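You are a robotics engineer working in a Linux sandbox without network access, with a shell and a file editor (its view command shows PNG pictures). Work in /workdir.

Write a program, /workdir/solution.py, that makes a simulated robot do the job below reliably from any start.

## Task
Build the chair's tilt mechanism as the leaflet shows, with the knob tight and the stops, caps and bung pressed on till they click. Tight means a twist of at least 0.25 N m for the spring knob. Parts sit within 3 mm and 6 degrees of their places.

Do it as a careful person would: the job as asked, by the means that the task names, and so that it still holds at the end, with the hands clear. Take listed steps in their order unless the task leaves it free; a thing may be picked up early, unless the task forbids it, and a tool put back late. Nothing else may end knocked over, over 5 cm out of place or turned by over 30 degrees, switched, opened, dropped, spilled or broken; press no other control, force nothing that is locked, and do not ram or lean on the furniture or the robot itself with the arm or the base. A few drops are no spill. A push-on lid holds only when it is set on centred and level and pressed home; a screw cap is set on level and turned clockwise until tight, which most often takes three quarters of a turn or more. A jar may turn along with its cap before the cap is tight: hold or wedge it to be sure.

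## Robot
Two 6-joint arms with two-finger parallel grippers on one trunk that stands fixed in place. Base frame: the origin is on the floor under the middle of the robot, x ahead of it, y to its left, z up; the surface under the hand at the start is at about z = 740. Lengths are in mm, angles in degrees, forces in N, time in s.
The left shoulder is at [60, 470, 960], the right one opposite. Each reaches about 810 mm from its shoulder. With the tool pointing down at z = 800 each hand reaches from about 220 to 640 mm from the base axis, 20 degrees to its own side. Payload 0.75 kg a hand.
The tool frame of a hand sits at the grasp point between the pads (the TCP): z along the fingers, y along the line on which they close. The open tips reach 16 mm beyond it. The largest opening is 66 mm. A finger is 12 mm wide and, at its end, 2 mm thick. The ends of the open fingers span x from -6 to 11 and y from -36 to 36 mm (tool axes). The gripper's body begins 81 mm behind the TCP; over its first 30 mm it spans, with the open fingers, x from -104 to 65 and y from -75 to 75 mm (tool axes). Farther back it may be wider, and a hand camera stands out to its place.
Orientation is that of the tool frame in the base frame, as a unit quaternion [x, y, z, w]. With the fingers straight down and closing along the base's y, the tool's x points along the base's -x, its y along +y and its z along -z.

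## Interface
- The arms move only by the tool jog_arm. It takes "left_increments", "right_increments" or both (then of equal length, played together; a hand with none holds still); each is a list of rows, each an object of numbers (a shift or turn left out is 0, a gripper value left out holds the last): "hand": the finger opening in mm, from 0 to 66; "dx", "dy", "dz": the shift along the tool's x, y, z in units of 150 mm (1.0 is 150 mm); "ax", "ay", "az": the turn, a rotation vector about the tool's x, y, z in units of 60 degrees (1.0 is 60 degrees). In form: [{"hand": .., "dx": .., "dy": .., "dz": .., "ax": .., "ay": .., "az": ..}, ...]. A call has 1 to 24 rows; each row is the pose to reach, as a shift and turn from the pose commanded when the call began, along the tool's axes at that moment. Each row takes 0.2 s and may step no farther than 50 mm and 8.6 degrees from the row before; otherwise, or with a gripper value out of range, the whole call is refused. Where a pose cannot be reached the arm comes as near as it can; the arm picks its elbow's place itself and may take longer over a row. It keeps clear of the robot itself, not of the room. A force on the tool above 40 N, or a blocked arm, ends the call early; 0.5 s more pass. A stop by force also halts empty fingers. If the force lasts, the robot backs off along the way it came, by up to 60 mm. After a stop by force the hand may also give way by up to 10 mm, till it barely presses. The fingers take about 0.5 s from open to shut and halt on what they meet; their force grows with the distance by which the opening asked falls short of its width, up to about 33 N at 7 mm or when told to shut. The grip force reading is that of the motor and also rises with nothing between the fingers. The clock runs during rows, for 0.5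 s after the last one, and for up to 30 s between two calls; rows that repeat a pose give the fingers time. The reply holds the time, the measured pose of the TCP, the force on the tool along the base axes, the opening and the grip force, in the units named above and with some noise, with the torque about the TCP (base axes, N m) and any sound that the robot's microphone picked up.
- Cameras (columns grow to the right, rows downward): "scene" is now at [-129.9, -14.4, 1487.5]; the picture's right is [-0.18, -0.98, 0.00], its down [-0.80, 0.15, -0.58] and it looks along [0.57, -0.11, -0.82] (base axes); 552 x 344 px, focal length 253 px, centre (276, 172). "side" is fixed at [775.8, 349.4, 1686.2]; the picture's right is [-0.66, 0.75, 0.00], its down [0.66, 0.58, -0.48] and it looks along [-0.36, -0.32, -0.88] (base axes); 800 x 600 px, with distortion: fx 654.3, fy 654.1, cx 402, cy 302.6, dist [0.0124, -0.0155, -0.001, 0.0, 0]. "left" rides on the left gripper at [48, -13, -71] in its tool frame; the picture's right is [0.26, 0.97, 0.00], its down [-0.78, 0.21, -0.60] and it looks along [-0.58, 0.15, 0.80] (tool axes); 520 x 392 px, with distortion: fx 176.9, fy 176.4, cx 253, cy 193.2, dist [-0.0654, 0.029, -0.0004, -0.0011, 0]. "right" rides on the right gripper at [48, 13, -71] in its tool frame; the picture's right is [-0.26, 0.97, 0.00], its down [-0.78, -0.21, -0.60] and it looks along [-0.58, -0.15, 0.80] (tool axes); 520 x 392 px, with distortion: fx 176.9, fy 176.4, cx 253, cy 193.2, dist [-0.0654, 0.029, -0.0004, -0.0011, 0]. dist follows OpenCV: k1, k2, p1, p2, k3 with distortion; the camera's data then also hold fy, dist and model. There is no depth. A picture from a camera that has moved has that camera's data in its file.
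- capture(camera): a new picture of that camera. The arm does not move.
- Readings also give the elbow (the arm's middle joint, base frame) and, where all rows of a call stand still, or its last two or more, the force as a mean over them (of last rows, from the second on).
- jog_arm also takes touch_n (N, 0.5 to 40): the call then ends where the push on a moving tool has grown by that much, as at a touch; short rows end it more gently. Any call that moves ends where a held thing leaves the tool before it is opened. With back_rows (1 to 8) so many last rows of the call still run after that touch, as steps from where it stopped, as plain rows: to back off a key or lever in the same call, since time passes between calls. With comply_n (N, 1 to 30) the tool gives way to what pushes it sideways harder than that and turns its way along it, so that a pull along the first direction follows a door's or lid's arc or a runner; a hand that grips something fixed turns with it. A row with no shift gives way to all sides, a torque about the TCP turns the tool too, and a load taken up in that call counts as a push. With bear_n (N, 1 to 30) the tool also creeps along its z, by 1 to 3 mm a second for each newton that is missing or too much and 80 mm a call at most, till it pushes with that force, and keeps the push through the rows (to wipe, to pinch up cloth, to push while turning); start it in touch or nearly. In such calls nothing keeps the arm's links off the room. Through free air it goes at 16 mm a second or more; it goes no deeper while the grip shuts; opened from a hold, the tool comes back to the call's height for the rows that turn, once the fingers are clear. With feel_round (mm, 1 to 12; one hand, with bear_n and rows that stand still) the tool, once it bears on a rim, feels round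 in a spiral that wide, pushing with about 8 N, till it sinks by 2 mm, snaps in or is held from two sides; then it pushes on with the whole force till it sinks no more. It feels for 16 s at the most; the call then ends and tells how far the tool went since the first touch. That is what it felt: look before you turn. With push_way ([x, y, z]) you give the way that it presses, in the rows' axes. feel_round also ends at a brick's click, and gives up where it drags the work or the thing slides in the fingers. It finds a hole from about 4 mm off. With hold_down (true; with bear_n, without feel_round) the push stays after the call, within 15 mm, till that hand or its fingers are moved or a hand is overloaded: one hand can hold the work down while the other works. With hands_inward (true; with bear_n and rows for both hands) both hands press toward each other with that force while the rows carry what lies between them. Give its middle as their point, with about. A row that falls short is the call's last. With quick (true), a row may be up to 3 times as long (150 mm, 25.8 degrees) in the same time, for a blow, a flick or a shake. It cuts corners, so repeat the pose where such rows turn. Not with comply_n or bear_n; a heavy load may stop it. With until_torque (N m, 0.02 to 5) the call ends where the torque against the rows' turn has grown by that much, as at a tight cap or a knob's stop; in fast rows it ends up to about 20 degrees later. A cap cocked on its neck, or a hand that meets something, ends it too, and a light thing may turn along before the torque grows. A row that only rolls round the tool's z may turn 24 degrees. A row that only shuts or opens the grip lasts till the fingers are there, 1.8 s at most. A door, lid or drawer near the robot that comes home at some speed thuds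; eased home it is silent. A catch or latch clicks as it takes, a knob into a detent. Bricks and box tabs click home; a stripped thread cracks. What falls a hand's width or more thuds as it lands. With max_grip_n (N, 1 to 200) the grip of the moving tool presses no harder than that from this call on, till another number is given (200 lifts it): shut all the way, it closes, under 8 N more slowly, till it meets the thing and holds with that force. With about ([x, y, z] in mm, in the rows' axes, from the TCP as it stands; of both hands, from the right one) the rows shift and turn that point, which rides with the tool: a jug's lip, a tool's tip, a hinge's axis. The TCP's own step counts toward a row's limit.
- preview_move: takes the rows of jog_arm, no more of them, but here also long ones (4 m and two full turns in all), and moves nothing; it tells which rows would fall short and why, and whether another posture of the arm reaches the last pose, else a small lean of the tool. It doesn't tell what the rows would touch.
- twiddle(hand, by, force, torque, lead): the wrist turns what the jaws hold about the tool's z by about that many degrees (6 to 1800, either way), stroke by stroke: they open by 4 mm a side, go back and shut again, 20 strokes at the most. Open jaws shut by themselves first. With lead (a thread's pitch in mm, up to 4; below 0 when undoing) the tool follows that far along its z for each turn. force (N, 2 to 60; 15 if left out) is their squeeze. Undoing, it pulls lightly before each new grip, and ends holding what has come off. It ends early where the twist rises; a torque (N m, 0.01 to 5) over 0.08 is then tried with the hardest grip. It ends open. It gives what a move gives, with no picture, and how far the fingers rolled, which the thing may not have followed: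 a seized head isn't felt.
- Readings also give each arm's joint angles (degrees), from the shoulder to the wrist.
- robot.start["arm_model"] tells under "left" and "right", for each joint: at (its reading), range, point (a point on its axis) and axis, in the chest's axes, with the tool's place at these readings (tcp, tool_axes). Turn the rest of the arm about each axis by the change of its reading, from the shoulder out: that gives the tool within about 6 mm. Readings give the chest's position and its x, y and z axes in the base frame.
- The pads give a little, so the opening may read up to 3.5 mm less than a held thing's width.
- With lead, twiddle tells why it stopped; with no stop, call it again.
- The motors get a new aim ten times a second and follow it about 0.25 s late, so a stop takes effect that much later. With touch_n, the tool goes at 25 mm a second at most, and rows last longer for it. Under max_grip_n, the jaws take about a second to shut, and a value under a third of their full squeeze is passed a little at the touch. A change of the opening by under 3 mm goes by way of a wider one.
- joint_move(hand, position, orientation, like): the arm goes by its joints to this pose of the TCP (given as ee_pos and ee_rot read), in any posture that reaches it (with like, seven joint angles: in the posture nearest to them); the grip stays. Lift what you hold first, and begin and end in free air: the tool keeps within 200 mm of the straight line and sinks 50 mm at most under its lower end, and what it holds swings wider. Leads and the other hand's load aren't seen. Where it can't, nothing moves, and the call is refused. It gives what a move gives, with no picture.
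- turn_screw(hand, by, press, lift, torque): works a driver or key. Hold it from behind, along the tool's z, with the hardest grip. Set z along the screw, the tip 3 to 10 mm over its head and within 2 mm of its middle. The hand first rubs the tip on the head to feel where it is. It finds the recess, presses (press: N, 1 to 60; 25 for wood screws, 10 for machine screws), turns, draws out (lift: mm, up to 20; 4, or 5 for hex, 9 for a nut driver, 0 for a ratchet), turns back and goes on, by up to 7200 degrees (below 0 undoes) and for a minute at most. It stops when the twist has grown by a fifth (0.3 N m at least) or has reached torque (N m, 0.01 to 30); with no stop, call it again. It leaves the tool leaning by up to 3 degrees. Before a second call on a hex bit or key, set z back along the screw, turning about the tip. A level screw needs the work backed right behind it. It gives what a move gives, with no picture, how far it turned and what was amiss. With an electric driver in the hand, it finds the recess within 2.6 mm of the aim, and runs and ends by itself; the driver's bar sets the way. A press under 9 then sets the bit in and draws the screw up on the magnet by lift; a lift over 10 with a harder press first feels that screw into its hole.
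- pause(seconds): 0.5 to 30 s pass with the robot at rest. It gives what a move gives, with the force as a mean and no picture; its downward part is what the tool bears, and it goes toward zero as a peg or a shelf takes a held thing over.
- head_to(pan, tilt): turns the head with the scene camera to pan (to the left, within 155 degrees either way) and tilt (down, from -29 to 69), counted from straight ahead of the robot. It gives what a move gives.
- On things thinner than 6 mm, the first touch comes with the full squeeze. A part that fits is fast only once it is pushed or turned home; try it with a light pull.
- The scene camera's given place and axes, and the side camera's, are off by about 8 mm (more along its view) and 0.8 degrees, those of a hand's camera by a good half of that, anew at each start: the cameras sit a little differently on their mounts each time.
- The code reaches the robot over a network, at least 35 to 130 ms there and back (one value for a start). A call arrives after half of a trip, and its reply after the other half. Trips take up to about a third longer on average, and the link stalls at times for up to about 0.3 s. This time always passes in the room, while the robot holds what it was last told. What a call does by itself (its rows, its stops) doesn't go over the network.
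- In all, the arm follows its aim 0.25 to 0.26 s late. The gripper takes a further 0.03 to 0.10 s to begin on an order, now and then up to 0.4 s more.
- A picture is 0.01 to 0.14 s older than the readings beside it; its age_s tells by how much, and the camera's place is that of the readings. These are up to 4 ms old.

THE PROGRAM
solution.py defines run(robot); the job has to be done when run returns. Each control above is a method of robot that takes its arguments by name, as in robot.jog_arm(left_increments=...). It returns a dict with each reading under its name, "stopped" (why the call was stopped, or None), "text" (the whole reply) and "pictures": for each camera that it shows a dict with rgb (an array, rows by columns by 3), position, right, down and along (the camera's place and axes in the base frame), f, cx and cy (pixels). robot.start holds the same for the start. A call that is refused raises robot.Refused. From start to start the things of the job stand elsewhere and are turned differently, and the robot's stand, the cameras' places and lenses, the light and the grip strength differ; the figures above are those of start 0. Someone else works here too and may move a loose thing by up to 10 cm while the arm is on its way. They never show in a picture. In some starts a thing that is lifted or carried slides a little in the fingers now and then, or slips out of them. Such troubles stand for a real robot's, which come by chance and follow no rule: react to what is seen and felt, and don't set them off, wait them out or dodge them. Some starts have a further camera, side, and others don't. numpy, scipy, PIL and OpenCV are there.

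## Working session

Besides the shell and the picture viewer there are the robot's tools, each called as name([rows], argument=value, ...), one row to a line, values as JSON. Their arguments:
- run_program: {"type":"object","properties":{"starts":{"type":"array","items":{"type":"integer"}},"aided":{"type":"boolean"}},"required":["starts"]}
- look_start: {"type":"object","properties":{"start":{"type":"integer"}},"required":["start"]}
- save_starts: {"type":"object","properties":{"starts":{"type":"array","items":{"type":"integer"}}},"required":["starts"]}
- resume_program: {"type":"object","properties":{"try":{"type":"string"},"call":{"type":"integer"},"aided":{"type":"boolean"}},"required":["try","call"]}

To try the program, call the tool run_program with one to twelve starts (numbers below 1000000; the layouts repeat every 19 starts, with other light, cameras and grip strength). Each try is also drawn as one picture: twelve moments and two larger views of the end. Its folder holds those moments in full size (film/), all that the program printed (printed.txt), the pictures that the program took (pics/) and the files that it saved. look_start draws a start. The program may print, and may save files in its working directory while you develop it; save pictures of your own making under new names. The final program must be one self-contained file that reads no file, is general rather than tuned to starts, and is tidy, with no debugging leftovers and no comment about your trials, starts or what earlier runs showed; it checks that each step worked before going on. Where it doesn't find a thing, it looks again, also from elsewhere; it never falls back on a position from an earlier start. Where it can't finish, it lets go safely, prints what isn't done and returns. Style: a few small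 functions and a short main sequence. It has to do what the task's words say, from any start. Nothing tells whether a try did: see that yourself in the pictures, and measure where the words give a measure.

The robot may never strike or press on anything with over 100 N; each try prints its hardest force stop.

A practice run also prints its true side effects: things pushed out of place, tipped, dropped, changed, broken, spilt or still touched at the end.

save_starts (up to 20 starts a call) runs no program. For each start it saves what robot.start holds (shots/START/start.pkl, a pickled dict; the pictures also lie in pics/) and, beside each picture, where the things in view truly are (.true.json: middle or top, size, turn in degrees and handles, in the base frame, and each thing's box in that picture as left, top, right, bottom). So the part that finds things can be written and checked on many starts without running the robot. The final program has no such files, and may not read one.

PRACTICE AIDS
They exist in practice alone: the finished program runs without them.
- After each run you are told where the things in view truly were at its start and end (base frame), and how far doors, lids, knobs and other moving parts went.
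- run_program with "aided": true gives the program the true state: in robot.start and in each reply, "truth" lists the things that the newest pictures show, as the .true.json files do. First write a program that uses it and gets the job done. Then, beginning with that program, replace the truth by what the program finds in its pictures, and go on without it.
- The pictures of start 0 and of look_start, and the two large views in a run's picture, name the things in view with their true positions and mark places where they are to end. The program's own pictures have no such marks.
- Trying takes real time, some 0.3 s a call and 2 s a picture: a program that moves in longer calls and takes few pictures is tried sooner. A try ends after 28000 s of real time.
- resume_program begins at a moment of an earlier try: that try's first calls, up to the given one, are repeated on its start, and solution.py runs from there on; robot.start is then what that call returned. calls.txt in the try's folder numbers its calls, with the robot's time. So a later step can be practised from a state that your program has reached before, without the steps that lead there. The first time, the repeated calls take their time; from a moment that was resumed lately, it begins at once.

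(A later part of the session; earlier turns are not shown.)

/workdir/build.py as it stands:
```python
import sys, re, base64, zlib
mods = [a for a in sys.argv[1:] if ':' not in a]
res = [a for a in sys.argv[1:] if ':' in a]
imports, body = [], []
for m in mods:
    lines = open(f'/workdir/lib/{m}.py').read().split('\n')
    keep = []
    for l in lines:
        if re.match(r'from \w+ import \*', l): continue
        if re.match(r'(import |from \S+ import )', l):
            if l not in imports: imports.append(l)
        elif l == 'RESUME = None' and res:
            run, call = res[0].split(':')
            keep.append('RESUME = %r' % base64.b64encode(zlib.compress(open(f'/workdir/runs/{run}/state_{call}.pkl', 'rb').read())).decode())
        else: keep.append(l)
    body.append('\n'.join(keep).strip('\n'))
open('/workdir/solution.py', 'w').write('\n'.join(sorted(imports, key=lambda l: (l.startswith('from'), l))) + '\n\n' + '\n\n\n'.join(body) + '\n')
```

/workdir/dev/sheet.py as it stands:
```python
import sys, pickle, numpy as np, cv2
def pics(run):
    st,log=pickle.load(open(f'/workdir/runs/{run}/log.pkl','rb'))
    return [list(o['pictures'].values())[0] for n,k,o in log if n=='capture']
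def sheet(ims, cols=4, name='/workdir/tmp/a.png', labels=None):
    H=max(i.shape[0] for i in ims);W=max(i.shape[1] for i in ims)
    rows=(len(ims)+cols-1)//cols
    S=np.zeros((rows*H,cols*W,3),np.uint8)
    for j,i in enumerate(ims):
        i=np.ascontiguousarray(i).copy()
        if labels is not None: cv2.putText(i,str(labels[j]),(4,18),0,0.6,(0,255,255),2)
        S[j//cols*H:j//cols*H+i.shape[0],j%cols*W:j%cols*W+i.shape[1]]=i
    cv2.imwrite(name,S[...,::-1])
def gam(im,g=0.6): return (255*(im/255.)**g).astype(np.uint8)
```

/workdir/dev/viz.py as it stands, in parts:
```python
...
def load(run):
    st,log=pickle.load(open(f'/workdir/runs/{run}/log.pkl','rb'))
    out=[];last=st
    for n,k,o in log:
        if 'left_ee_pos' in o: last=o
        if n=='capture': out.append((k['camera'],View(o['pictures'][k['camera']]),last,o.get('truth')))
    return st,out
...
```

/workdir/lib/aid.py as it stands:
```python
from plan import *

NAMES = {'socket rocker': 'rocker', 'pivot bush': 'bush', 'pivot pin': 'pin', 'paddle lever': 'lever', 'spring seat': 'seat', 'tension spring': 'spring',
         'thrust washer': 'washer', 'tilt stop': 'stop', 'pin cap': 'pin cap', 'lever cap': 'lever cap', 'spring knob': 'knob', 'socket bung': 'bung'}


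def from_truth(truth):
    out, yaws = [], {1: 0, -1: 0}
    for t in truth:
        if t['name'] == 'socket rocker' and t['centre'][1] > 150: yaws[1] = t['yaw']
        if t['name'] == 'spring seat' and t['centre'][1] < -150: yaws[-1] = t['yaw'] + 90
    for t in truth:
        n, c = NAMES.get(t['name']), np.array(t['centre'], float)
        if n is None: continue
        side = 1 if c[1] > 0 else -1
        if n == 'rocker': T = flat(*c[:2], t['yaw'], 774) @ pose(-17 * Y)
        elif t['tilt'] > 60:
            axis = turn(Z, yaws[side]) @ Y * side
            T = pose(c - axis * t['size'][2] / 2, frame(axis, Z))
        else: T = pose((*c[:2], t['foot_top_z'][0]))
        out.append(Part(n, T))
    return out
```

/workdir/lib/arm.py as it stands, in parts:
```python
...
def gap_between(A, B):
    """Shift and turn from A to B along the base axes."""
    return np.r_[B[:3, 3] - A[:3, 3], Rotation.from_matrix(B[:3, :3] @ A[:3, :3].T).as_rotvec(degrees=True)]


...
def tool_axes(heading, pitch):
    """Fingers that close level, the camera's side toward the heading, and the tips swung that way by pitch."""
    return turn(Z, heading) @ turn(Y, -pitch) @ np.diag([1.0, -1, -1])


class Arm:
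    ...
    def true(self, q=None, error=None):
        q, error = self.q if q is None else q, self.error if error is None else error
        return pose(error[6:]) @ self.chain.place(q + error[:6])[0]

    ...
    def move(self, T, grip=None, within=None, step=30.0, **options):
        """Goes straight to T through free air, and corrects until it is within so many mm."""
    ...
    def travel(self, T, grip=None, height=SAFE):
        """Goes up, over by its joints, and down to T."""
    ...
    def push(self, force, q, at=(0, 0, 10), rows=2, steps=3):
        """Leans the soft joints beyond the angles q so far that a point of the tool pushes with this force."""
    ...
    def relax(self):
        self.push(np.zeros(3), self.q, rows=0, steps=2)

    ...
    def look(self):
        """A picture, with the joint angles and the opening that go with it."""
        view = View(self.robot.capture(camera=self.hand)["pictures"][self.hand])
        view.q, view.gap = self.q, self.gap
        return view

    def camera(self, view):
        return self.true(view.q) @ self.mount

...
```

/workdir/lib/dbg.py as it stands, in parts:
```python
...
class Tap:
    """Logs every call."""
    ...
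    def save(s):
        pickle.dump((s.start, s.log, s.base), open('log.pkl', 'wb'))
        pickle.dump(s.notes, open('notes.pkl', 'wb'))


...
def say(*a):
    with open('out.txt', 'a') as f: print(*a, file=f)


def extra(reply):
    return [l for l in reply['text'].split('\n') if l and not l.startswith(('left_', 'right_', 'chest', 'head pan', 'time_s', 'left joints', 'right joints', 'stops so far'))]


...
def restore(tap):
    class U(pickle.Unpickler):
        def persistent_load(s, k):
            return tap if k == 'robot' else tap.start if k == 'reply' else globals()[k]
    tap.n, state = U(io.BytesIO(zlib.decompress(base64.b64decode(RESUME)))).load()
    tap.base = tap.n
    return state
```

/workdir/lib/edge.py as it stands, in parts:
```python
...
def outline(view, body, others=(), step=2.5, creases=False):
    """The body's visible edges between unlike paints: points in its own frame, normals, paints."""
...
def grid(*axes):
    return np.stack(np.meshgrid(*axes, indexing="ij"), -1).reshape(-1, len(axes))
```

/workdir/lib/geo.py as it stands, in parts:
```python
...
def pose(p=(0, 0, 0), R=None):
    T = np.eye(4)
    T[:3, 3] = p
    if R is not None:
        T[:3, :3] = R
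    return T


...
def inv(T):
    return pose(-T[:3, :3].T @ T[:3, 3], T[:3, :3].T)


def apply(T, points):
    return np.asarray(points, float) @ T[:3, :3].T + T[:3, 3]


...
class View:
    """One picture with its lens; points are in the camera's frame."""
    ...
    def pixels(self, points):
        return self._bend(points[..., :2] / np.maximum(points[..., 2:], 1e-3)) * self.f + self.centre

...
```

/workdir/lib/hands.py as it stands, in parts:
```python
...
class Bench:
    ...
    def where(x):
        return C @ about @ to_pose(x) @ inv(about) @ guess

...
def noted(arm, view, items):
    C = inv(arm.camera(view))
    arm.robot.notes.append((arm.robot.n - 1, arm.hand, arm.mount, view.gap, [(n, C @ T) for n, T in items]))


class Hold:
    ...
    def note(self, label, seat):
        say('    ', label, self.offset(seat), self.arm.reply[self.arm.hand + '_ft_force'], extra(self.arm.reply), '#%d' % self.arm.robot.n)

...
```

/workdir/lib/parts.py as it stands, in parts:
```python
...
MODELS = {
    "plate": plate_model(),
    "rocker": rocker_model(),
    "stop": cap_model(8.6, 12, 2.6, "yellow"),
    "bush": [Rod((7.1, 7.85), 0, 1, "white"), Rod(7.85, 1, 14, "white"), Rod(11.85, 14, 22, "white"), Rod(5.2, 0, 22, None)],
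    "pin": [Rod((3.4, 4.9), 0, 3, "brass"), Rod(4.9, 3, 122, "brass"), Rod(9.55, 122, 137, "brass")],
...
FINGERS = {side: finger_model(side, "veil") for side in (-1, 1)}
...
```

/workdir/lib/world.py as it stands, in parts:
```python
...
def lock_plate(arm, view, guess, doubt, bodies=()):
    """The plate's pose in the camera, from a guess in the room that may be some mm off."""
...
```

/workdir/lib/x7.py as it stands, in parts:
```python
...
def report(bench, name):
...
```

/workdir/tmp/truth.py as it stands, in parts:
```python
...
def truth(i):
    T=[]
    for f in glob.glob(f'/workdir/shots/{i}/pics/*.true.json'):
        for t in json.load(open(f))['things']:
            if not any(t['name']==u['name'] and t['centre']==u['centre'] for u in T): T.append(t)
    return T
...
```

View /workdir/tmp/a.png

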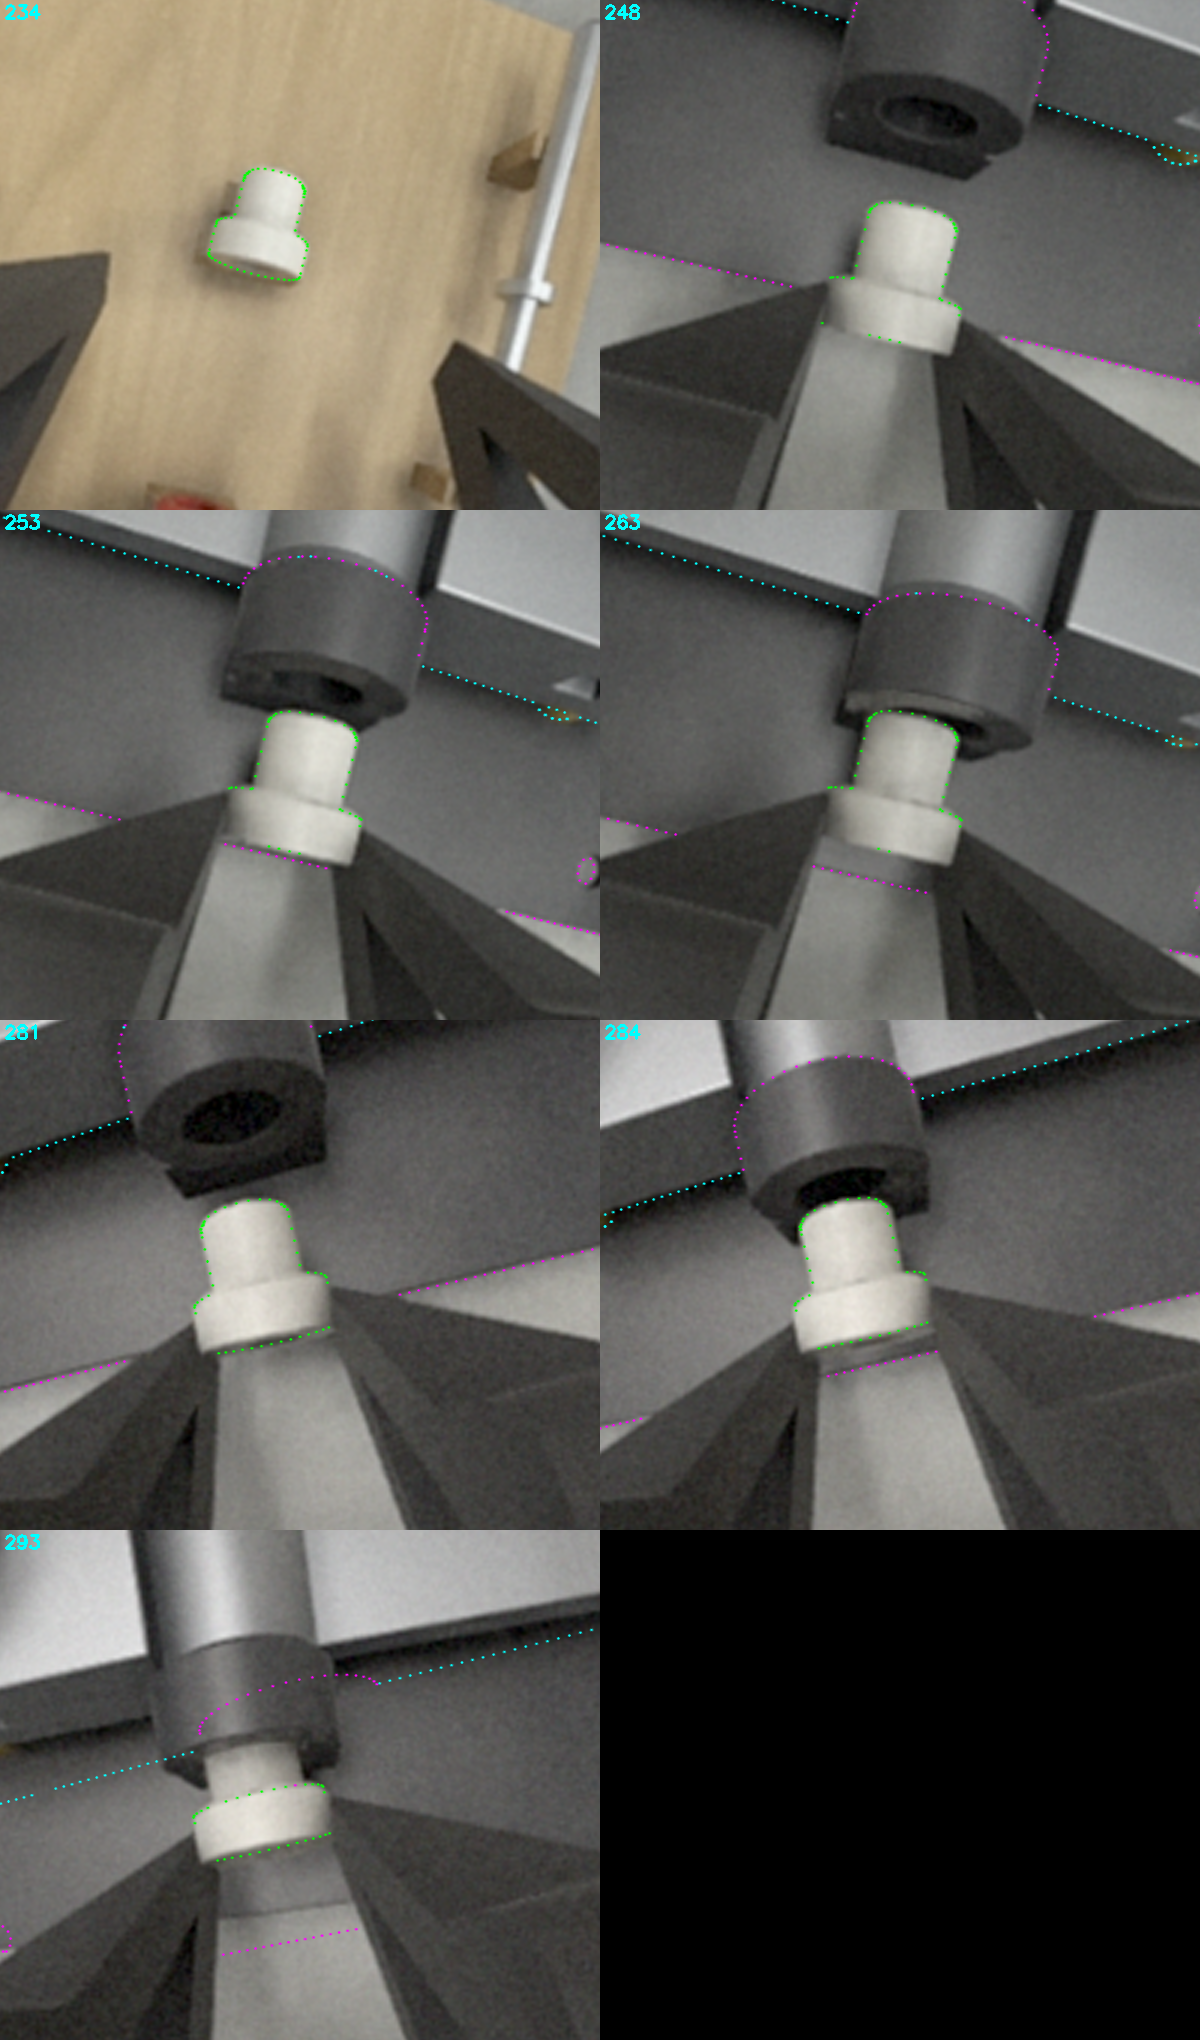

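```bash
cd /workdir; sed -n '/===== bush/,$p' runs/016_start15/out.txt | cut -c1-220 | head -90
```

```text
===== bush left 5.984655823515361 [  8.74   0.    29.86 155.88   0.   -90.  ]
   refine bush [ 3.08 -0.51  0.31  0.03 -0.   -1.15] (89, 97) [0.18 0.2  0.53 0.29 0.3  0.69]
grasp bush off [ 0.64 -0.58 -0.64  0.08 -0.13  0.15]
   gap 22.3 22.3 []
   refine bush [ 0.92  0.04 -1.53 -0.11  0.77  0.19] (54, 57) [0.23 0.19 0.8  0.65 1.07 0.54]
   plate [ 0.88 -0.93 -0.97  0.09 -0.28 -0.01] (139, 160) [0.06 0.2  0.17 0.12 0.17 0.04]
   refine bush [ 0.47 -0.28 -1.39  0.04 -0.19 -0.06] (60, 63) [0.18 0.16 0.51 0.65 0.84 0.53]
   plate [ 0.08  0.32 -0.32 -0.37  0.13 -0.01] (125, 146) [0.07 0.31 0.19 0.19 0.2  0.05]
     offered [-0.19  0.7  17.13  0.   -0.12 -0.21] [1.2, -2.1, 2.6] [] #259
     14 [-0.    0.03 14.44 -0.37  0.04 -0.01] [-6.0, 6.2, 3.1] [] #260
     11.5 [-0.08  0.29 14.37 -0.34  0.35  0.19] [-6.5, 10.8, 4.9] [] #261
     9 [-0.94  1.12 14.35 -0.15  0.56  0.21] [-7.7, 13.4, 5.3] [] #262
     felt [-2.77  3.14 12.56  0.09  1.21  0.18] [-0.2, 1.1, 0.5] ['the left tool went since the first touch: [2.3, -1.6, -1.6]', 'heard: snap', 'stopped in row 2 (left hand): it sank and bears again, or is held from two 
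   refine bush [ 0.22 -0.15 -0.48 -0.12  0.15  0.22] (42, 46) [0.28 0.21 0.64 0.66 0.88 0.56]
   plate [ 1.95 -0.2   0.25  0.33  0.05 -0.03] (110, 133) [0.08 0.26 0.2  0.15 0.21 0.05]
     seen [-2.44  3.53 14.56 -0.13  1.01  0.51] [-0.2, 1.1, 0.5] ['the left tool went since the first touch: [2.3, -1.6, -1.6]', 'heard: snap', 'stopped in row 2 (left hand): it sank and bears again, or is held from two 
TRUE bush [-56.41  -6.21  16.  ] 0.0 89 [744.0, 767.0] plate [387.0, -45.0, 786.0] -82.0
TRUE bush [210.03 -71.93  36.  ] 172.0 91 [764.0, 788.0] plate [387.0, -45.0, 786.0] -82.0
CHECKPOINT 268 bush
===== bush right 5.499298124537127 [  7.94   0.    30.59 159.66   0.   -83.11]
   refine bush [ 2.7   1.24  0.21 -0.03 -0.    0.33] (86, 96) [0.17 0.23 0.51 0.29 0.3  0.75]
grasp bush off [ 0.4   1.08 -0.04  0.12 -0.07 -0.21]
   gap 22.4 22.4 []
   refine bush [ 1.84  0.04 -1.03 -0.15  0.97  0.22] (57, 80) [0.25 0.16 0.89 0.64 1.09 0.57]
   plate [ 0.67  0.94  0.7  -0.19 -1.06 -0.25] (132, 152) [0.06 0.13 0.17 0.08 0.18 0.05]
   refine bush [-0.27 -0.1   1.87  0.02  3.05 -0.04] (71, 81) [0.2  0.18 0.57 0.65 0.73 0.58]
   plate [ 0.27 -0.1  -0.22 -0.01 -0.16 -0.02] (130, 146) [0.07 0.16 0.17 0.1  0.17 0.05]
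     offered [-0.73  0.08 17.2  -0.18  0.17  0.07] [-0.5, -1.3, -4.7] [] #286
     14 [-0.81 -0.29 14.12 -0.05 -0.07 -0.34] [-6.3, -4.4, 2.3] [] #287
     11.5 [-0.25 -0.37 11.89  0.03  0.07  0.03] [1.6, -0.3, -4.7] [] #288
     9 [-1.29 -0.36 11.05 -0.12  0.01 -0.07] [-5.4, -5.7, 3.7] [] #289
     press 4 [-0.2   0.55  8.58  0.07  0.02 -0.06] [0.8, -3.6, -1.1] [] #290
     press 7 [-0.44  1.03  7.27  0.15 -0.17 -0.14] [0.0, -4.4, -4.1] [] #291
     press 10 [-0.05  7.28 -0.01  0.94 -0.26 -0.21] [-1.5, -6.3, -5.4] [] #292
   refine bush [-0.33 -0.35 -0.09  0.06 -0.14 -0.1 ] (24, 26) [0.48 0.27 1.15 0.67 1.27 0.6 ]
   plate [-0.28  0.86 -1.25  0.18  0.17  0.29] (7, 98) [0.44 0.8  0.7  0.51 0.63 0.3 ]
     seen [ 1.14  8.59  0.53  0.9   0.01 -0.39] [-2.1, -0.7, -1.7] [] #294
TRUE bush [-55.63  -7.14  16.  ] 0.0 89 [744.0, 767.0] plate [382.0, -38.0, 786.0] -86.0
TRUE bush [70.62 -7.95 15.  ] 188.0 180 [744.0, 767.0] plate [382.0, -38.0, 786.0] -86.0
CHECKPOINT 298 bush
===== pin right 1.9909804753863656 [  6.31   0.    89.6  163.14   0.   -76.07]
   refine pin [ 3.14  2.29  0.11 -0.1   0.   -0.58] (215, 231) [0.05 0.12 0.36 0.24 0.3  0.07]
grasp pin off [-1.01 -0.04  0.67  0.06 -0.09  0.35]
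   gap 8.8 8.8 []
   refine pin [ 1.42 -0.19 -0.46  0.13  2.5  -0.16] (160, 181) [0.58 0.07 0.25 0.55 0.59 0.44]
   plate [-7.41 -3.11  0.24 -1.09 -0.79 -3.15] (116, 122) [0.23 0.28 0.57 0.31 0.41 0.26]
   refine pin [ 0.38  0.05 -0.39 -0.07  0.74  0.1 ] (169, 181) [0.54 0.07 0.16 0.56 0.56 0.43]
   plate [ 0.01 -0.    0.53 -0.04  0.01 -0.17] (122, 127) [0.2  0.45 0.52 0.42 0.38 0.28]
     offered [ -0.32   0.21 125.37   0.02   0.15   0.15] [3.2, 1.3, 1.4] [] #322
     122 [ -0.68   1.77 121.87  -0.2   -0.08  -0.43] [-4.2, -2.5, 2.8] [] #323
     119.5 [ -0.6    0.2  119.54  -0.08  -0.14  -0.29] [-3.6, -3.1, 1.2] [] #324
     117 [ -0.4   -0.32 117.02  -0.2    0.04  -0.19] [-1.2, -3.0, -4.0] [] #325
     109.13891638117279 [ -1.71  -0.2  109.47  -0.12   0.23  -0.17] [-4.8, -3.3, 1.8] [] #326
     101.26192832671953 [ -0.58   0.33 101.8   -0.18   0.2   -0.29] [-4.2, -4.2, 1.8] [] #327
     93.38494027226628 [-1.21  0.54 94.86 -0.01  0.28 -0.3 ] [-5.6, -3.8, 1.9] [] #328
     85.50795221781303 [-0.68  1.41 86.29  0.    0.32 -0.35] [-6.4, -4.1, 2.7] [] #329
     77.63096416335976 [-0.8   0.76 76.96 -0.21  0.2  -0.03] [-2.7, -0.7, 1.9] [] #330
     69.75397610890651 [-0.88  0.93 70.8  -0.14  0.18  0.01] [-4.4, -4.8, 2.3] [] #331
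     61.87698805445326 [-1.06  0.95 63.96 -0.23  0.21 -0.02] [-5.9, -5.6, 1.5] [] #332
     54.0 [-1.05  1.69 56.49 -0.14  0.25 -0.03] [-5.0, -4.2, 1.8] [] #333
   refine pin [ 0.22  0.23 -0.24 -0.16 -0.06  0.22] (73, 78) [0.63 0.13 0.59 0.58 1.11 0.46]
   plate [ 0.77 -1.5   0.61  0.75  0.54 -0.42] (121, 139) [0.07 0.26 0.16 0.16 0.17 0.05]
regrip 18.5
   refine pin [-0.92 -0.8   1.7  -0.3   1.32  0.41] (99, 113) [0.26 0.11 0.55 0.57 0.82 0.43]
   plate [-0.47  0.39 -0.27 -0.05 -0.01 -0.03] (132, 145) [0.09 0.16 0.32 0.13 0.32 0.08]
     50 [-1.51 -1.55 52.37  0.    0.33  0.13] [-5.3, -4.6, 2.1] [] #341
     44 [-1.71 -2.68 48.06 -0.28  0.41 -0.02] [-4.7, -5.2, 2.0] [] #342
     felt [-0.48 -2.08 -6.8  -0.31  0.78 -0.46] [0.6, 0.4, 1.1] ['the right tool went since the first touch: [-1.1, 12.2, 0.5]', 'stopped in row 2 (right hand): it sank and bears again, or is held from two sides; the com
     press 4 [-0.54 -1.81 -7.08 -0.29  0.84 -0.54] [2.2, -3.5, 1.4] [] #344
     press 7 [ 0.59 -1.54 -8.14 -0.17  0.57 -0.38] [2.1, -5.7, -0.3] [] #345
     press 10 [ 0.79 -2.7  -8.91 -0.59  0.53 -0.65] [1.5, -9.4, -4.4] [] #346
     press 13 [  2.22   0.14 -13.63  -0.46   0.51  -0.74] [-0.3, -9.8, -2.9] [] #347
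   refine pin [ 1.26 -0.18  0.49  0.03  0.33 -0.05] (11, 16) [0.73 0.39 1.22 0.69 1.43 0.68]
   plate [-0.01 -1.04  0.5  -0.2   0.04 -0.02] (39, 92) [1.18 1.   0.27 0.59 0.33 0.29]
     seen [  1.84   0.39 -14.38  -0.15   0.59  -0.62] [-3.4, -3.3, -0.1] [] #349
TRUE pin [ -6.75 -10.55  29.  ] 34.0 90 [760.0, 779.0] plate [381.0, -32.0, 786.0] -86.0
CHECKPOINT 353 pin
```

```bash
cd /workdir; sed -n '1,/===== bush/p' runs/016_start15/out.txt | cut -c1-260 | grep -v 'plate \[' | head -90; grep -n "felt" runs/016_start15/out.txt | cut -c90-600
```

```text
['rocker', 'bush', 'bush', 'pin', 'lever', 'seat', 'spring', 'washer', 'stop', 'stop', 'stop', 'pin cap', 'lever cap', 'knob', 'bung']
===== stop left 6.506013606845687 [ -3.3   0.   19.5 180.    0.    0. ]
   refine stop [ 1.81  1.99  0.33  0.06  0.01 -0.  ] (84, 84) [0.2  0.11 0.5  0.29 0.3  0.01]
grasp stop off [-0.19  0.47 -0.53 -0.01  0.04 -0.3 ]
   gap 17.0 17.0 []
   refine stop [ 1.4   0.02 -2.   -0.08  0.47  0.  ] (53, 53) [0.3  0.17 0.54 0.69 1.43 0.7 ]
   refine stop [ 0.31 -0.16 -0.69 -0.08  0.28  0.  ] (53, 53) [0.29 0.15 0.49 0.68 1.4  0.7 ]
     offered [ 0.32  0.21 11.3  -0.24  0.09  0.41] [-5.1, 9.7, 1.8] [] #110
     8 [ 1.55 -0.93  9.19 -0.23 -0.45 -0.05] [-4.3, 10.0, 2.5] [] #111
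     5.5 [ 1.31 -0.31  6.56  0.05 -0.33 -0.07] [0.0, 1.8, 2.3] [] #112
     3 [ 0.94  0.2   2.97  0.1  -0.11 -0.09] [-2.5, 6.6, 3.0] ['heard: snap'] #113
   refine stop [ 0.11 -0.16 -0.25  0.04  0.04 -0.  ] (53, 53) [0.29 0.14 0.49 0.68 1.4  0.7 ]
     seen [ 0.82 -0.03  3.2   0.15 -0.19 -0.21] [-2.5, 6.6, 3.0] ['heard: snap'] #114
CHECKPOINT 118 stop
===== stop left 6.914868480481653 [ -4.29   0.    19.17 179.83   0.     7.85]
   refine stop [ 2.59  1.71  0.25  0.01 -0.01 -0.  ] (78, 78) [0.2  0.15 0.56 0.3  0.3  0.01]
grasp stop off [ 0.4  -0.01 -0.45  0.08  0.04 -0.13]
   gap 16.7 16.7 []
   refine stop [ 1.37 -0.14 -0.08  0.03  0.18  0.  ] (49, 51) [0.34 0.18 0.62 0.68 1.39 0.7 ]
   refine stop [ 0.05 -0.05 -0.08  0.06 -0.03  0.01] (51, 51) [0.34 0.18 0.61 0.68 1.38 0.7 ]
     offered [-0.84 -0.87  9.36 -0.22  0.22 -0.08] [3.1, -5.4, -3.3] [] #141
     8 [ 0.94  0.42  8.41  0.21 -0.26  0.15] [-2.4, 4.7, 1.7] [] #142
     5.5 [ 1.92  1.02  8.79  0.12 -0.28  0.17] [-7.2, 14.0, 1.7] [] #143
     3 [ 1.68  1.1   7.8   0.19 -0.35  0.16] [0.6, -0.3, 5.8] [] #144
     felt [ 1.12  0.51  1.95  0.07 -0.14  0.14] [-3.0, 3.8, -0.6] ['the left tool went since the first touch: [-0.2, 0.5, -5.3]', 'heard: snap', 'stopped in row 2 (left hand): it sank and bears again, or is held from two sides; the commanded pose is now the me
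   refine stop [ 0.05 -0.04 -0.6  -0.05  0.25 -0.  ] (51, 51) [0.34 0.18 0.59 0.68 1.39 0.7 ]
     seen [ 0.99  0.32  2.35  0.05 -0.32  0.03] [-3.0, 3.8, -0.6] ['the left tool went since the first touch: [-0.2, 0.5, -5.3]', 'heard: snap', 'stopped in row 2 (left hand): it sank and bears again, or is held from two sides; the commanded pose is now the me
CHECKPOINT 150 stop
===== stop left 6.806528217333478 [   7.45   -4.3    16.31  -39.   -145.55  -10.45]
   refine stop [ 3.03 -0.4   0.01 -0.03 -0.   -0.  ] (72, 78) [0.11 0.18 0.53 0.3  0.3  0.01]
grasp stop off [-1.02  0.07 -0.54 -0.11 -0.14  0.34]
   gap 16.8 16.7 []
   refine stop [ 1.51 -0.34 -2.82  0.03 -0.37  0.02] (48, 48) [0.29 0.16 0.61 0.69 1.11 0.7 ]
   refine stop [ 0.48 -0.14 -1.24 -0.07 -0.19 -0.04] (48, 48) [0.25 0.14 0.49 0.67 1.03 0.69]
     offered [-0.87 -0.8  11.8  -0.01  0.14  0.04] [9.0, -8.5, -3.4] [] #174
     8 [ 0.41 -0.5   8.62  0.06  0.1   0.3 ] [-1.1, 0.5, 2.4] [] #175
     5.5 [ 0.12 -0.49  7.68 -0.07 -0.02  0.09] [-4.7, 4.0, 2.9] [] #176
     3 [ 0.17 -0.51  5.18 -0.05 -0.01  0.14] [-7.3, 7.5, 3.9] [] #177
     press 5 [ 0.08 -0.31  4.16 -0.05  0.22  0.32] [0.7, -1.0, 7.0] [] #178
     press 10 [ 0.7  -0.59  4.42 -0.08 -0.04  0.45] [4.4, -3.8, 11.8] [] #179
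     press 15 [ 0.71 -0.59  4.41 -0.13 -0.05  0.32] [-0.2, -1.2, 18.1] [] #180
     press 20 [ 0.86 -0.73  4.43 -0.2  -0.02  0.32] [7.7, -7.4, 24.9] [] #181
     press 25 [ 1.01 -0.85  4.52 -0.21 -0.03  0.32] [7.7, -5.8, 31.2] [] #182
   refine stop [ 0.04 -0.08 -0.    0.01 -0.24  0.01] (48, 48) [0.24 0.14 0.48 0.69 1.03 0.7 ]
     seen [ 0.62 -0.54  4.1  -0.35  0.14  0.58] [10.6, -9.3, -3.1] [] #184
CHECKPOINT 188 stop
===== rocker left 0.7560687223670473 [ -5.5  -51.    32.45 177.27   0.    31.26]
   refine rocker [ 2.2   0.58  0.36  0.98  0.47 -0.24] (437, 574) [0.07 0.07 0.27 0.09 0.17 0.06]
grasp rocker off [-0.39  1.12  0.15  0.07  0.    0.11]
   gap 35.5 35.5 []
   refine rocker [ 0.03 -0.2  -0.04 -0.03 -1.13  0.37] (254, 445) [0.09 0.07 0.23 0.13 0.2  0.09]
   refine rocker [-0.04  0.04  0.08  0.14 -0.02  0.04] (253, 442) [0.09 0.06 0.2  0.12 0.21 0.09]
     offered [ 0.31  0.87 79.05  0.02  0.04  0.31] [6.7, -9.5, -4.0] [] #213
     76 [ 0.42 -0.08 76.41  0.13 -0.15  0.27] [4.9, -7.5, -3.2] [] #214
     73.5 [-0.93 -1.45 72.25 -0.23  0.    0.19] [-1.3, 1.7, -2.1] [] #215
     71 [ 1.02 -0.   72.83  0.05 -0.51  0.16] [-3.1, 4.3, -1.6] [] #216
     64.73958375995284 [ 0.28  0.41 65.47  0.13 -0.49  0.1 ] [1.1, -2.2, 0.4] [] #217
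     56.64713578995874 [ 1.35  0.29 60.06  0.03 -0.59  0.12] [-2.7, 2.7, 0.9] [] #218
     48.554687819964634 [ 0.75  0.14 49.19  0.02 -0.48  0.21] [0.7, -1.3, -0.7] [] #219
     40.46223984997053 [ 1.61  0.08 41.51  0.07 -0.54  0.04] [0.0, -0.4, -0.8] [] #220
     32.369791879976425 [ 1.22  0.21 33.52  0.12 -0.46 -0.01] [0.2, -2.4, 0.6] [] #221
     24.27734390998232 [ 1.77  0.25 30.44  0.13 -0.59 -0.01] [-1.8, 2.9, 5.3] [] #222
     press 4 [ 1.63  0.27 30.33  0.14 -0.51 -0.01] [0.0, 0.0, 4.5] [] #223
     press 8 [ 1.2   0.02 29.52  0.14 -0.49 -0.02] [-2.3, 1.4, 7.7] [] #224
     16.184895939988216 [ 0.44 -0.21 16.28 -0.06  0.01  0.13] [-2.3, 1.4, -1.0] [] #226
     8.092447969994112 [ 0.97 -0.4   9.   -0.12 -0.17  0.14] [-0.5, 0.2, 0.9] [] #227
     0.0 [ 1.37 -0.09  4.62 -0.19 -0.34  0.06] [-1.0, 2.5, 8.0] [] #228
   refine rocker [-0.27 -0.08  0.37  0.79  0.86 -0.27] (299, 417) [0.09 0.06 0.19 0.13 0.19 0.07]
     seen [ 0.27  0.67  4.51  0.49 -1.07  0.66] [-1.0, 2.5, 8.0] [] #229
CHECKPOINT 233 rocker
===== bush left 5.984655823515361 [  8.74   0.    29.86 155.88   0.   -90.  ]
 since the first touch: [-0.2, 0.5, -5.3]', 'heard: snap', 'stopped in row 2 (left hand): it sank and bears again, or is held from two sides; the commanded pose is now the measured one'] #145
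 since the first touch: [2.3, -1.6, -1.6]', 'heard: snap', 'stopped in row 2 (left hand): it sank and bears again, or is held from two sides; the commanded pose is now the measured one'] #263
 since the first touch: [-1.1, 12.2, 0.5]', 'stopped in row 2 (right hand): it sank and bears again, or is held from two sides; the commanded pose is now the measured one'] #343
```

```bash
cd /workdir; cat > tmp/heard.py <<'E'
import sys;sys.path.insert(0,'/workdir/lib')
from dbg import *
run=sys.argv[1];st,log,*base=pickle.load(open(f'/workdir/runs/{run}/log.pkl','rb'));b=base[0] if base else 0
for i,(n,k,o) in enumerate(log):
    e=[l[:150] for l in extra(o) if 'truth' not in l and 'picture' not in l]
    if any('heard' in l for l in e) or o['stopped']: print(i+b+1,n,o['time_s'],e)
E
python tmp/heard.py 016_start15; ls runs/016_start15; sed -n 170,190p runs/016_start15/calls.txt | cut -c1-200; python show.py 016_start15 163,168,182,187 3 60,230,170,370
```

```text
113 jog_arm 162.4 ['heard: snap']
145 jog_arm 209.8 ['the left tool went since the first touch: [-0.2, 0.5, -5.3]', 'heard: snap', 'stopped in row 2 (left hand): it sank and bears again, or is held from two sides; the commanded pose is now the measured one']
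263 jog_arm 370.9 ['the left tool went since the first touch: [2.3, -1.6, -1.6]', 'heard: snap', 'stopped in row 2 (left hand): it sank and bears again, or is held from two sides; the commanded pose is now the measured one']
343 jog_arm 470.8 ['the right tool went since the first touch: [-1.1, 12.2, 0.5]', 'stopped in row 2 (right hand): it sank and bears again, or is held from two sides; the commanded pose is now the measured one']
calls.txt
film
film.png
log.pkl
notes.pkl
out.txt
pics
printed.txt
solution.py
state_118.pkl
state_150.pkl
state_188.pkl
state_233.pkl
state_268.pkl
state_298.pkl
state_353.pkl
170 246.4 s jog_arm
171 247.4 s jog_arm
172 248.3 s jog_arm
173 249.3 s jog_arm
174 250.2 s jog_arm
175 251.2 s jog_arm
176 252.2 s jog_arm
177 253.1 s jog_arm
178 254.7 s jog_arm
179 256.2 s jog_arm
180 257.8 s jog_arm
181 259.3 s jog_arm
182 260.9 s jog_arm
183 261.8 s jog_arm
184 261.9 s capture
185 263.0 s jog_arm
186 264.0 s jog_arm
187 265.8 s jog_arm
188 265.8 s capture
189 270.7 s jog_arm
190 275.3 s jog_armTraceback (most recent call last):
  File "/workdir/show.py", line 13, in <module>
    v=View(list(log[i][2]['pictures'].values())[0]);im=cv2.resize((255*(v.rgb/255)**.7).astype(np.uint8),None,fx=z,fy=z,interpolation=cv2.INTER_CUBIC)
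           ~~~~~~~~~~~~~~~~~~~~~~~~~~~~~~~~~~~~^^^
IndexError: list index out of range
```

```bash
cd /workdir; python show.py 016_start15;  python show.py 016_start15 114,117,146,149,183,187 4 90,200,210,320 || true
```

```text
[(87, 's'), (90, 'l*'), (105, 'l*'), (108, 'l*'), (113, 'l*'), (117, 'l*'), (119, 'l*'), (130, 'l*'), (135, 'l*'), (145, 'l*'), (149, 'l*'), (152, 'l*'), (162, 'l*'), (168, 'l*'), (183, 'l*'), (187, 'l*'), (191, 'l*'), (202, 'l*'), (207, 'l*'), (228, 'l*'), (232, 'l*'), (234, 'l*'), (248, 'l*'), (253, 'l*'), (263, 'l*'), (267, 'l*'), (270, 'r*'), (281, 'r*'), (284, 'r*'), (293, 'r*'), (297, 'r*'), (299, 'r*'), (314, 'r*'), (318, 'r*'), (333, 'r*'), (339, 'r*'), (348, 'r*'), (352, 'r*')]Traceback (most recent call last):
  File "/workdir/show.py", line 13, in <module>
    v=View(list(log[i][2]['pictures'].values())[0]);im=cv2.resize((255*(v.rgb/255)**.7).astype(np.uint8),None,fx=z,fy=z,interpolation=cv2.INTER_CUBIC)
           ~~~~~~~~~~~~~~~~~~~~~~~~~~~~~~~~~~~~^^^
IndexError: list index out of range
```

```bash
cd /workdir; python show.py 016_start15 113,117,145,149,183,187 5 95,205,205,315
```

```text
(no output)
```

View /workdir/tmp/a.png

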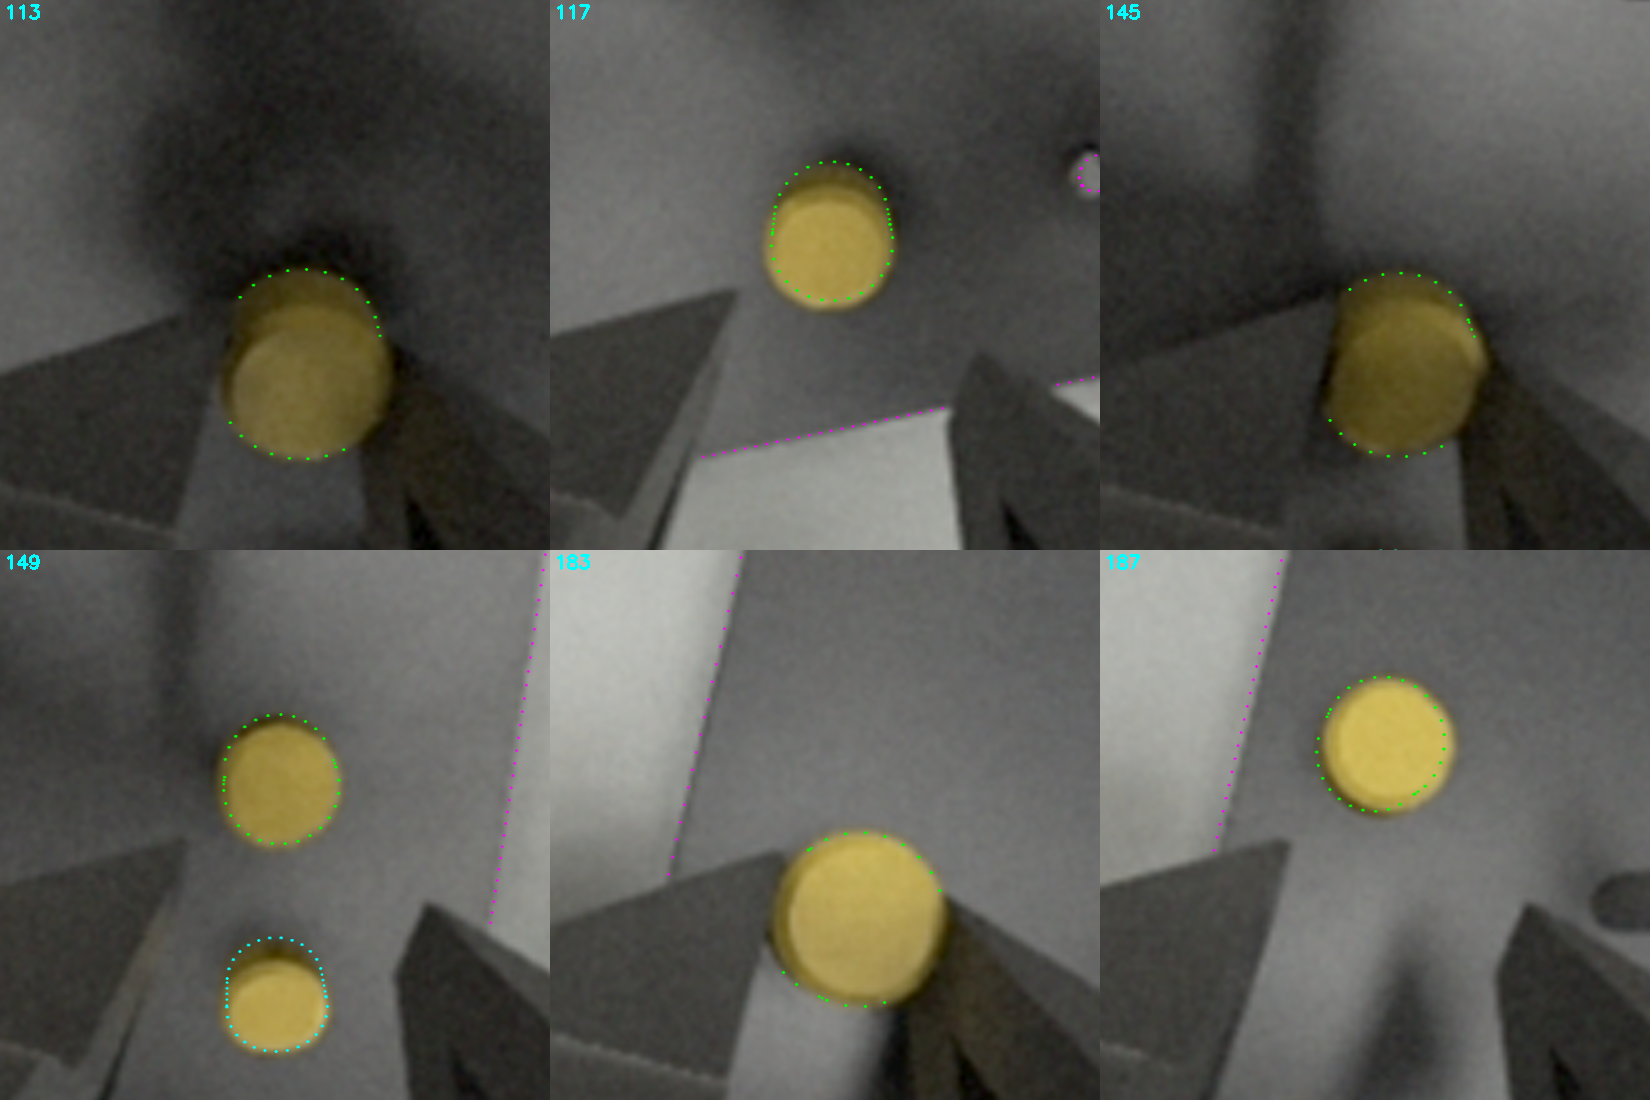

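```bash
cd /workdir; cat tmp/truth.py; python - <<'E'
import sys;sys.path.insert(0,'tmp')
from truth import truth
from collections import defaultdict
S=defaultdict(set)
for i in range(19):
    for t in truth(i): S[t['name']].add(tuple(t['size']))
for k,v in S.items(): print(k,sorted(v)[:6])
print([t for t in truth(15) if t['name'] in('tilt stop','cheek plate','spring knob')][:3])
E
```

```text
import json,glob
def truth(i):
    T=[]
    for f in glob.glob(f'/workdir/shots/{i}/pics/*.true.json'):
        for t in json.load(open(f))['things']:
            if not any(t['name']==u['name'] and t['centre']==u['centre'] for u in T): T.append(t)
    return T
if __name__=='__main__':
    A={i:truth(i) for i in range(19)}
    names=sorted({t['name'] for T in A.values() for t in T})
    for n in names:
        print(n)
        for i in range(19):
            print('  ',i,' | '.join(f"{[int(c) for c in t['centre']]} y{int(t['yaw'])} t{t['tilt']} z{[int(c) for c in t['foot_top_z']]}" for t in A[i] if t['name']==n))
cheek plate [(150.0, 220.0, 92.0)]
socket rocker [(60.0, 186.0, 50.0)]
pivot bush [(23.0, 23.0, 22.0)]
pivot pin [(19.0, 19.0, 137.0)]
paddle lever [(14.0, 32.0, 198.0)]
spring seat [(37.0, 37.0, 12.0)]
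tension spring [(31.0, 31.0, 44.0)]
thrust washer [(36.0, 36.0, 5.0)]
tilt stop [(17.0, 17.0, 12.0)]
pin cap [(20.0, 20.0, 18.0)]
lever cap [(16.0, 16.0, 18.0)]
spring knob [(47.0, 47.0, 33.0)]
socket bung [(36.0, 36.0, 25.0)]
[{'name': 'cheek plate', 'centre': [410.0, -15.0, 786.0], 'size': [150.0, 220.0, 92.0], 'yaw': -90.0, 'tilt': 0, 'foot_top_z': [740.0, 832.0], 'box': [233, 281, 414, 395]}, {'name': 'tilt stop', 'centre': [341.0, 334.0, 758.0], 'size': [17.0, 17.0, 12.0], 'yaw': -4.0, 'tilt': 0, 'foot_top_z': [752.0, 764.0], 'box': [536, 423, 553, 439]}, {'name': 'tilt stop', 'centre': [429.0, 98.0, 746.0], 'size': [17.0, 17.0, 12.0], 'yaw': 40.0, 'tilt': 0, 'foot_top_z': [740.0, 752.0], 'box': [357, 367, 370, 382]}]
```

```bash
cd /workdir; cat > tmp/prof.py <<'E'
import sys;sys.path.insert(0,'/workdir/lib')
from dbg import *
from scipy.special import erf
from scipy.optimize import curve_fit
run='016_start15';st,log,*base=pickle.load(open(f'/workdir/runs/{run}/log.pkl','rb'));log=[('',)]*(base[0] if base else 0)+log;notes=pickle.load(open(f'/workdir/runs/{run}/notes.pkl','rb'))
for n in notes:
    i,h,mount,gap,B=n
    if i not in (105,130,162,183,248,281,314): continue
    v=View(list(log[i][2]['pictures'].values())[0]);F=[(FINGERS[s],inv(mount)@pose(Y*s*gap/2)) for s in(-1,1)]
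    Bs=[(MODELS[a],T) for a,T in B]
    P,normal,beh,ah=outline(v,Bs[1],F+Bs[:1]+Bs[2:],1.0)
    uv=v.pixels(apply(Bs[1][1],P)); k=((beh=='dark')&(ah==''))|((beh=='')&(ah=='dark'))
    nn=normal*np.where(beh=='dark',1,-1)[:,None]; uv,nn,P=uv[k],nn[k],P[k]
    k=(np.abs(np.abs(P[:,0])-75)<.1)|(np.abs(np.abs(P[:,1])-110)<.1); uv,nn=uv[k],nn[k]
    # raw pixels
    S,V=[],[]
    for p,d in zip(uv,nn):
        g=grid(np.arange(-5,6),np.arange(-5,6))+np.round(p); s=(g-p)@d; t=(g-p)@[d[1],-d[0]]
        m=(np.abs(t)<.7)&(np.abs(s)<5); g=g[m].astype(int)
        if g[:,0].max()>=520 or g[:,1].max()>=392 or g.min()<0: continue
        S+=list(s[m]);V+=list(v.rgb[g[:,1],g[:,0],1])
    S,V=np.array(S),np.array(V)
    print(i,h,np.round([np.median(V[np.abs(S-s)<.25]) for s in np.arange(-4.5,4.6,.5)]).astype(int))
E
python tmp/prof.py
```

```text
105 left [ 47  46  47  46  47  45  46  52  62  79  98 107 110 112 111 111 113 112 113]
130 left [ 61  56  59  57  59  53  56  55  68  87 102 106 110 110 110 110 112 111 114]
162 left [ 63  63  62  63  61  61  60  66  79 101 123 136 142 143 142 142 143 144 145]
183 left [ 60  60  60  59  59  58  57  62  76  97 120 135 141 142 142 142 142 143 144]
248 left [ 54  55  54  55  54  53  53  57  72  89 111 121 125 126 128 128 129 130 131]
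281 right [ 60  59  59  59  58  55  53  58  71  90 103 111 117 116 121 121 125 126 129]
314 right [ 59  55  47  35  28  25  26  33  50  69  90 102 109 114 117 123 125 129 132]
```

```bash
cd /workdir; cat > lib/x8.py <<'E'
from x7 import *


def poke(bench, arm, spot, heading, pitch, forces):
    R = tool_axes(heading, pitch)
    T = pose(apply(bench.plate, spot) - R @ (3.3, 0, 16), R)
    arm.travel(pose(40 * Z) @ T, 0)
    arm.move(pose(6 * Z) @ T, within=1.2)
    arm.move(T, trust=0, step=3)
    say('touch', gap_between(T, arm.true()), extra(arm.reply))
    q = arm.q
    for f in forces:
        arm.push(-Z * f, q, (3.3, 0, 16))
        say('  poke', f, gap_between(T, arm.true()), arm.reply[arm.hand + '_ft_force'], extra(arm.reply))


def run(robot):
    robot = Tap(robot)
    try:
        bench = restore(robot)['bench']
        arm = bench.arms[0]
        poke(bench, arm, (12, 90, 16), -30, 0, (2, 4, 6, 9, 12, 16, 20))
        arm.relax()
        arm.move(pose(45 * Z) @ arm.true(), 40)
        view = arm.look()
        seen, count, sd = lock_plate(arm, view, bench.plate, 6)
        bench.plate = arm.camera(view) @ seen
        noted(arm, view, [('plate', bench.plate)] + [(p.name, bench.plate @ p.place) for p in bench.fitted])
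        report(bench, 'stop')
    finally:
        robot.save()
E
python build.py geo edge parts arm world plan dbg aid hands x7 x8 016_start15:188
```

```text
(no output)
```

resume_program(try="016_start15", call=188, aided=true)

```text
start 15: the program crashed; ended at 266 s after 0 calls; force stops 0; side effects: none; picture: runs/017_start15/film.png
truly, at the start (base frame, mm): cheek plate middle [410.0, -15.0, 786.0], turned -90.0 degrees; socket rocker middle [549.0, 329.0, 785.0], turned -1.0 degrees; pivot bush middle [379.0, 311.0, 776.0], turned 89.0 degrees; pivot bush middle [345.0, -263.0, 776.0], turned 90.0 degrees; pivot pin middle [270.0, -333.0, 776.0], turned -25.0 degrees; paddle lever middle [304.0, 334.0, 776.0], turned -53.0 degrees; spring seat middle [420.0, -260.0, 766.0], turned -90.0 degrees; tension spring middle [585.0, -368.0, 762.0], turned 125.0 degrees; thrust washer middle [420.0, -402.0, 764.0], turned -90.0 degrees; tilt stop middle [341.0, 334.0, 758.0], turned -4.0 degrees; tilt stop middle [429.0, 98.0, 746.0], turned 40.0 degrees; tilt stop middle [361.0, 174.0, 746.0], turned -120.0 degrees; pin cap middle [381.0, 394.0, 776.0], turned 7.0 degrees; lever cap middle [345.0, -349.0, 776.0], turned 63.0 degrees; spring knob middle [312.0, -188.0, 756.0], turned -89.0 degrees; socket bung middle [497.0, -452.0, 752.0], turned 45.0 degrees
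truly, at the end (base frame, mm): cheek plate middle [386.0, -41.0, 786.0], turned -82.0 degrees; socket rocker middle [549.0, 329.0, 785.0], turned -1.0 degrees; pivot bush middle [379.0, 311.0, 776.0], turned 89.0 degrees; pivot bush middle [345.0, -263.0, 776.0], turned 90.0 degrees; pivot pin middle [270.0, -333.0, 776.0], turned -25.0 degrees; paddle lever middle [304.0, 335.0, 776.0], turned -51.0 degrees; spring seat middle [420.0, -260.0, 766.0], turned -90.0 degrees; tension spring middle [585.0, -368.0, 762.0], turned 125.0 degrees; thrust washer middle [420.0, -402.0, 764.0], turned -90.0 degrees; tilt stop middle [477.0, -41.0, 750.0], turned 128.0 degrees; tilt stop middle [312.0, -32.0, 750.0], turned 23.0 degrees; tilt stop middle [318.0, -70.0, 750.0], turned 143.0 degrees; pin cap middle [381.0, 393.0, 776.0], turned -91.0 degrees; lever cap middle [345.0, -349.0, 776.0], turned 63.0 degrees; spring knob middle [312.0, -188.0, 756.0], turned -89.0 degrees; socket bung middle [497.0, -452.0, 752.0], turned 45.0 degrees
Traceback (most recent call last):
  File "solution.py", line 1130, in run
    poke(bench, arm, (12, 90, 16), -30, 0, (2, 4, 6, 9, 12, 16, 20))
    ~~~~^^^^^^^^^^^^^^^^^^^^^^^^^^^^^^^^^^^^^^^^^^^^^^^^^^^^^^^^^^^^
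  File "solution.py", line 1115, in poke
    arm.travel(pose(40 * Z) @ T, 0)
    ~~~~~~~~~~^^^^^^^^^^^^^^^^^^^^^
  File "solution.py", line 621, in travel
    raise Trouble("a pose is out of reach")
<run_path>.Trouble: a pose is out of reach
```

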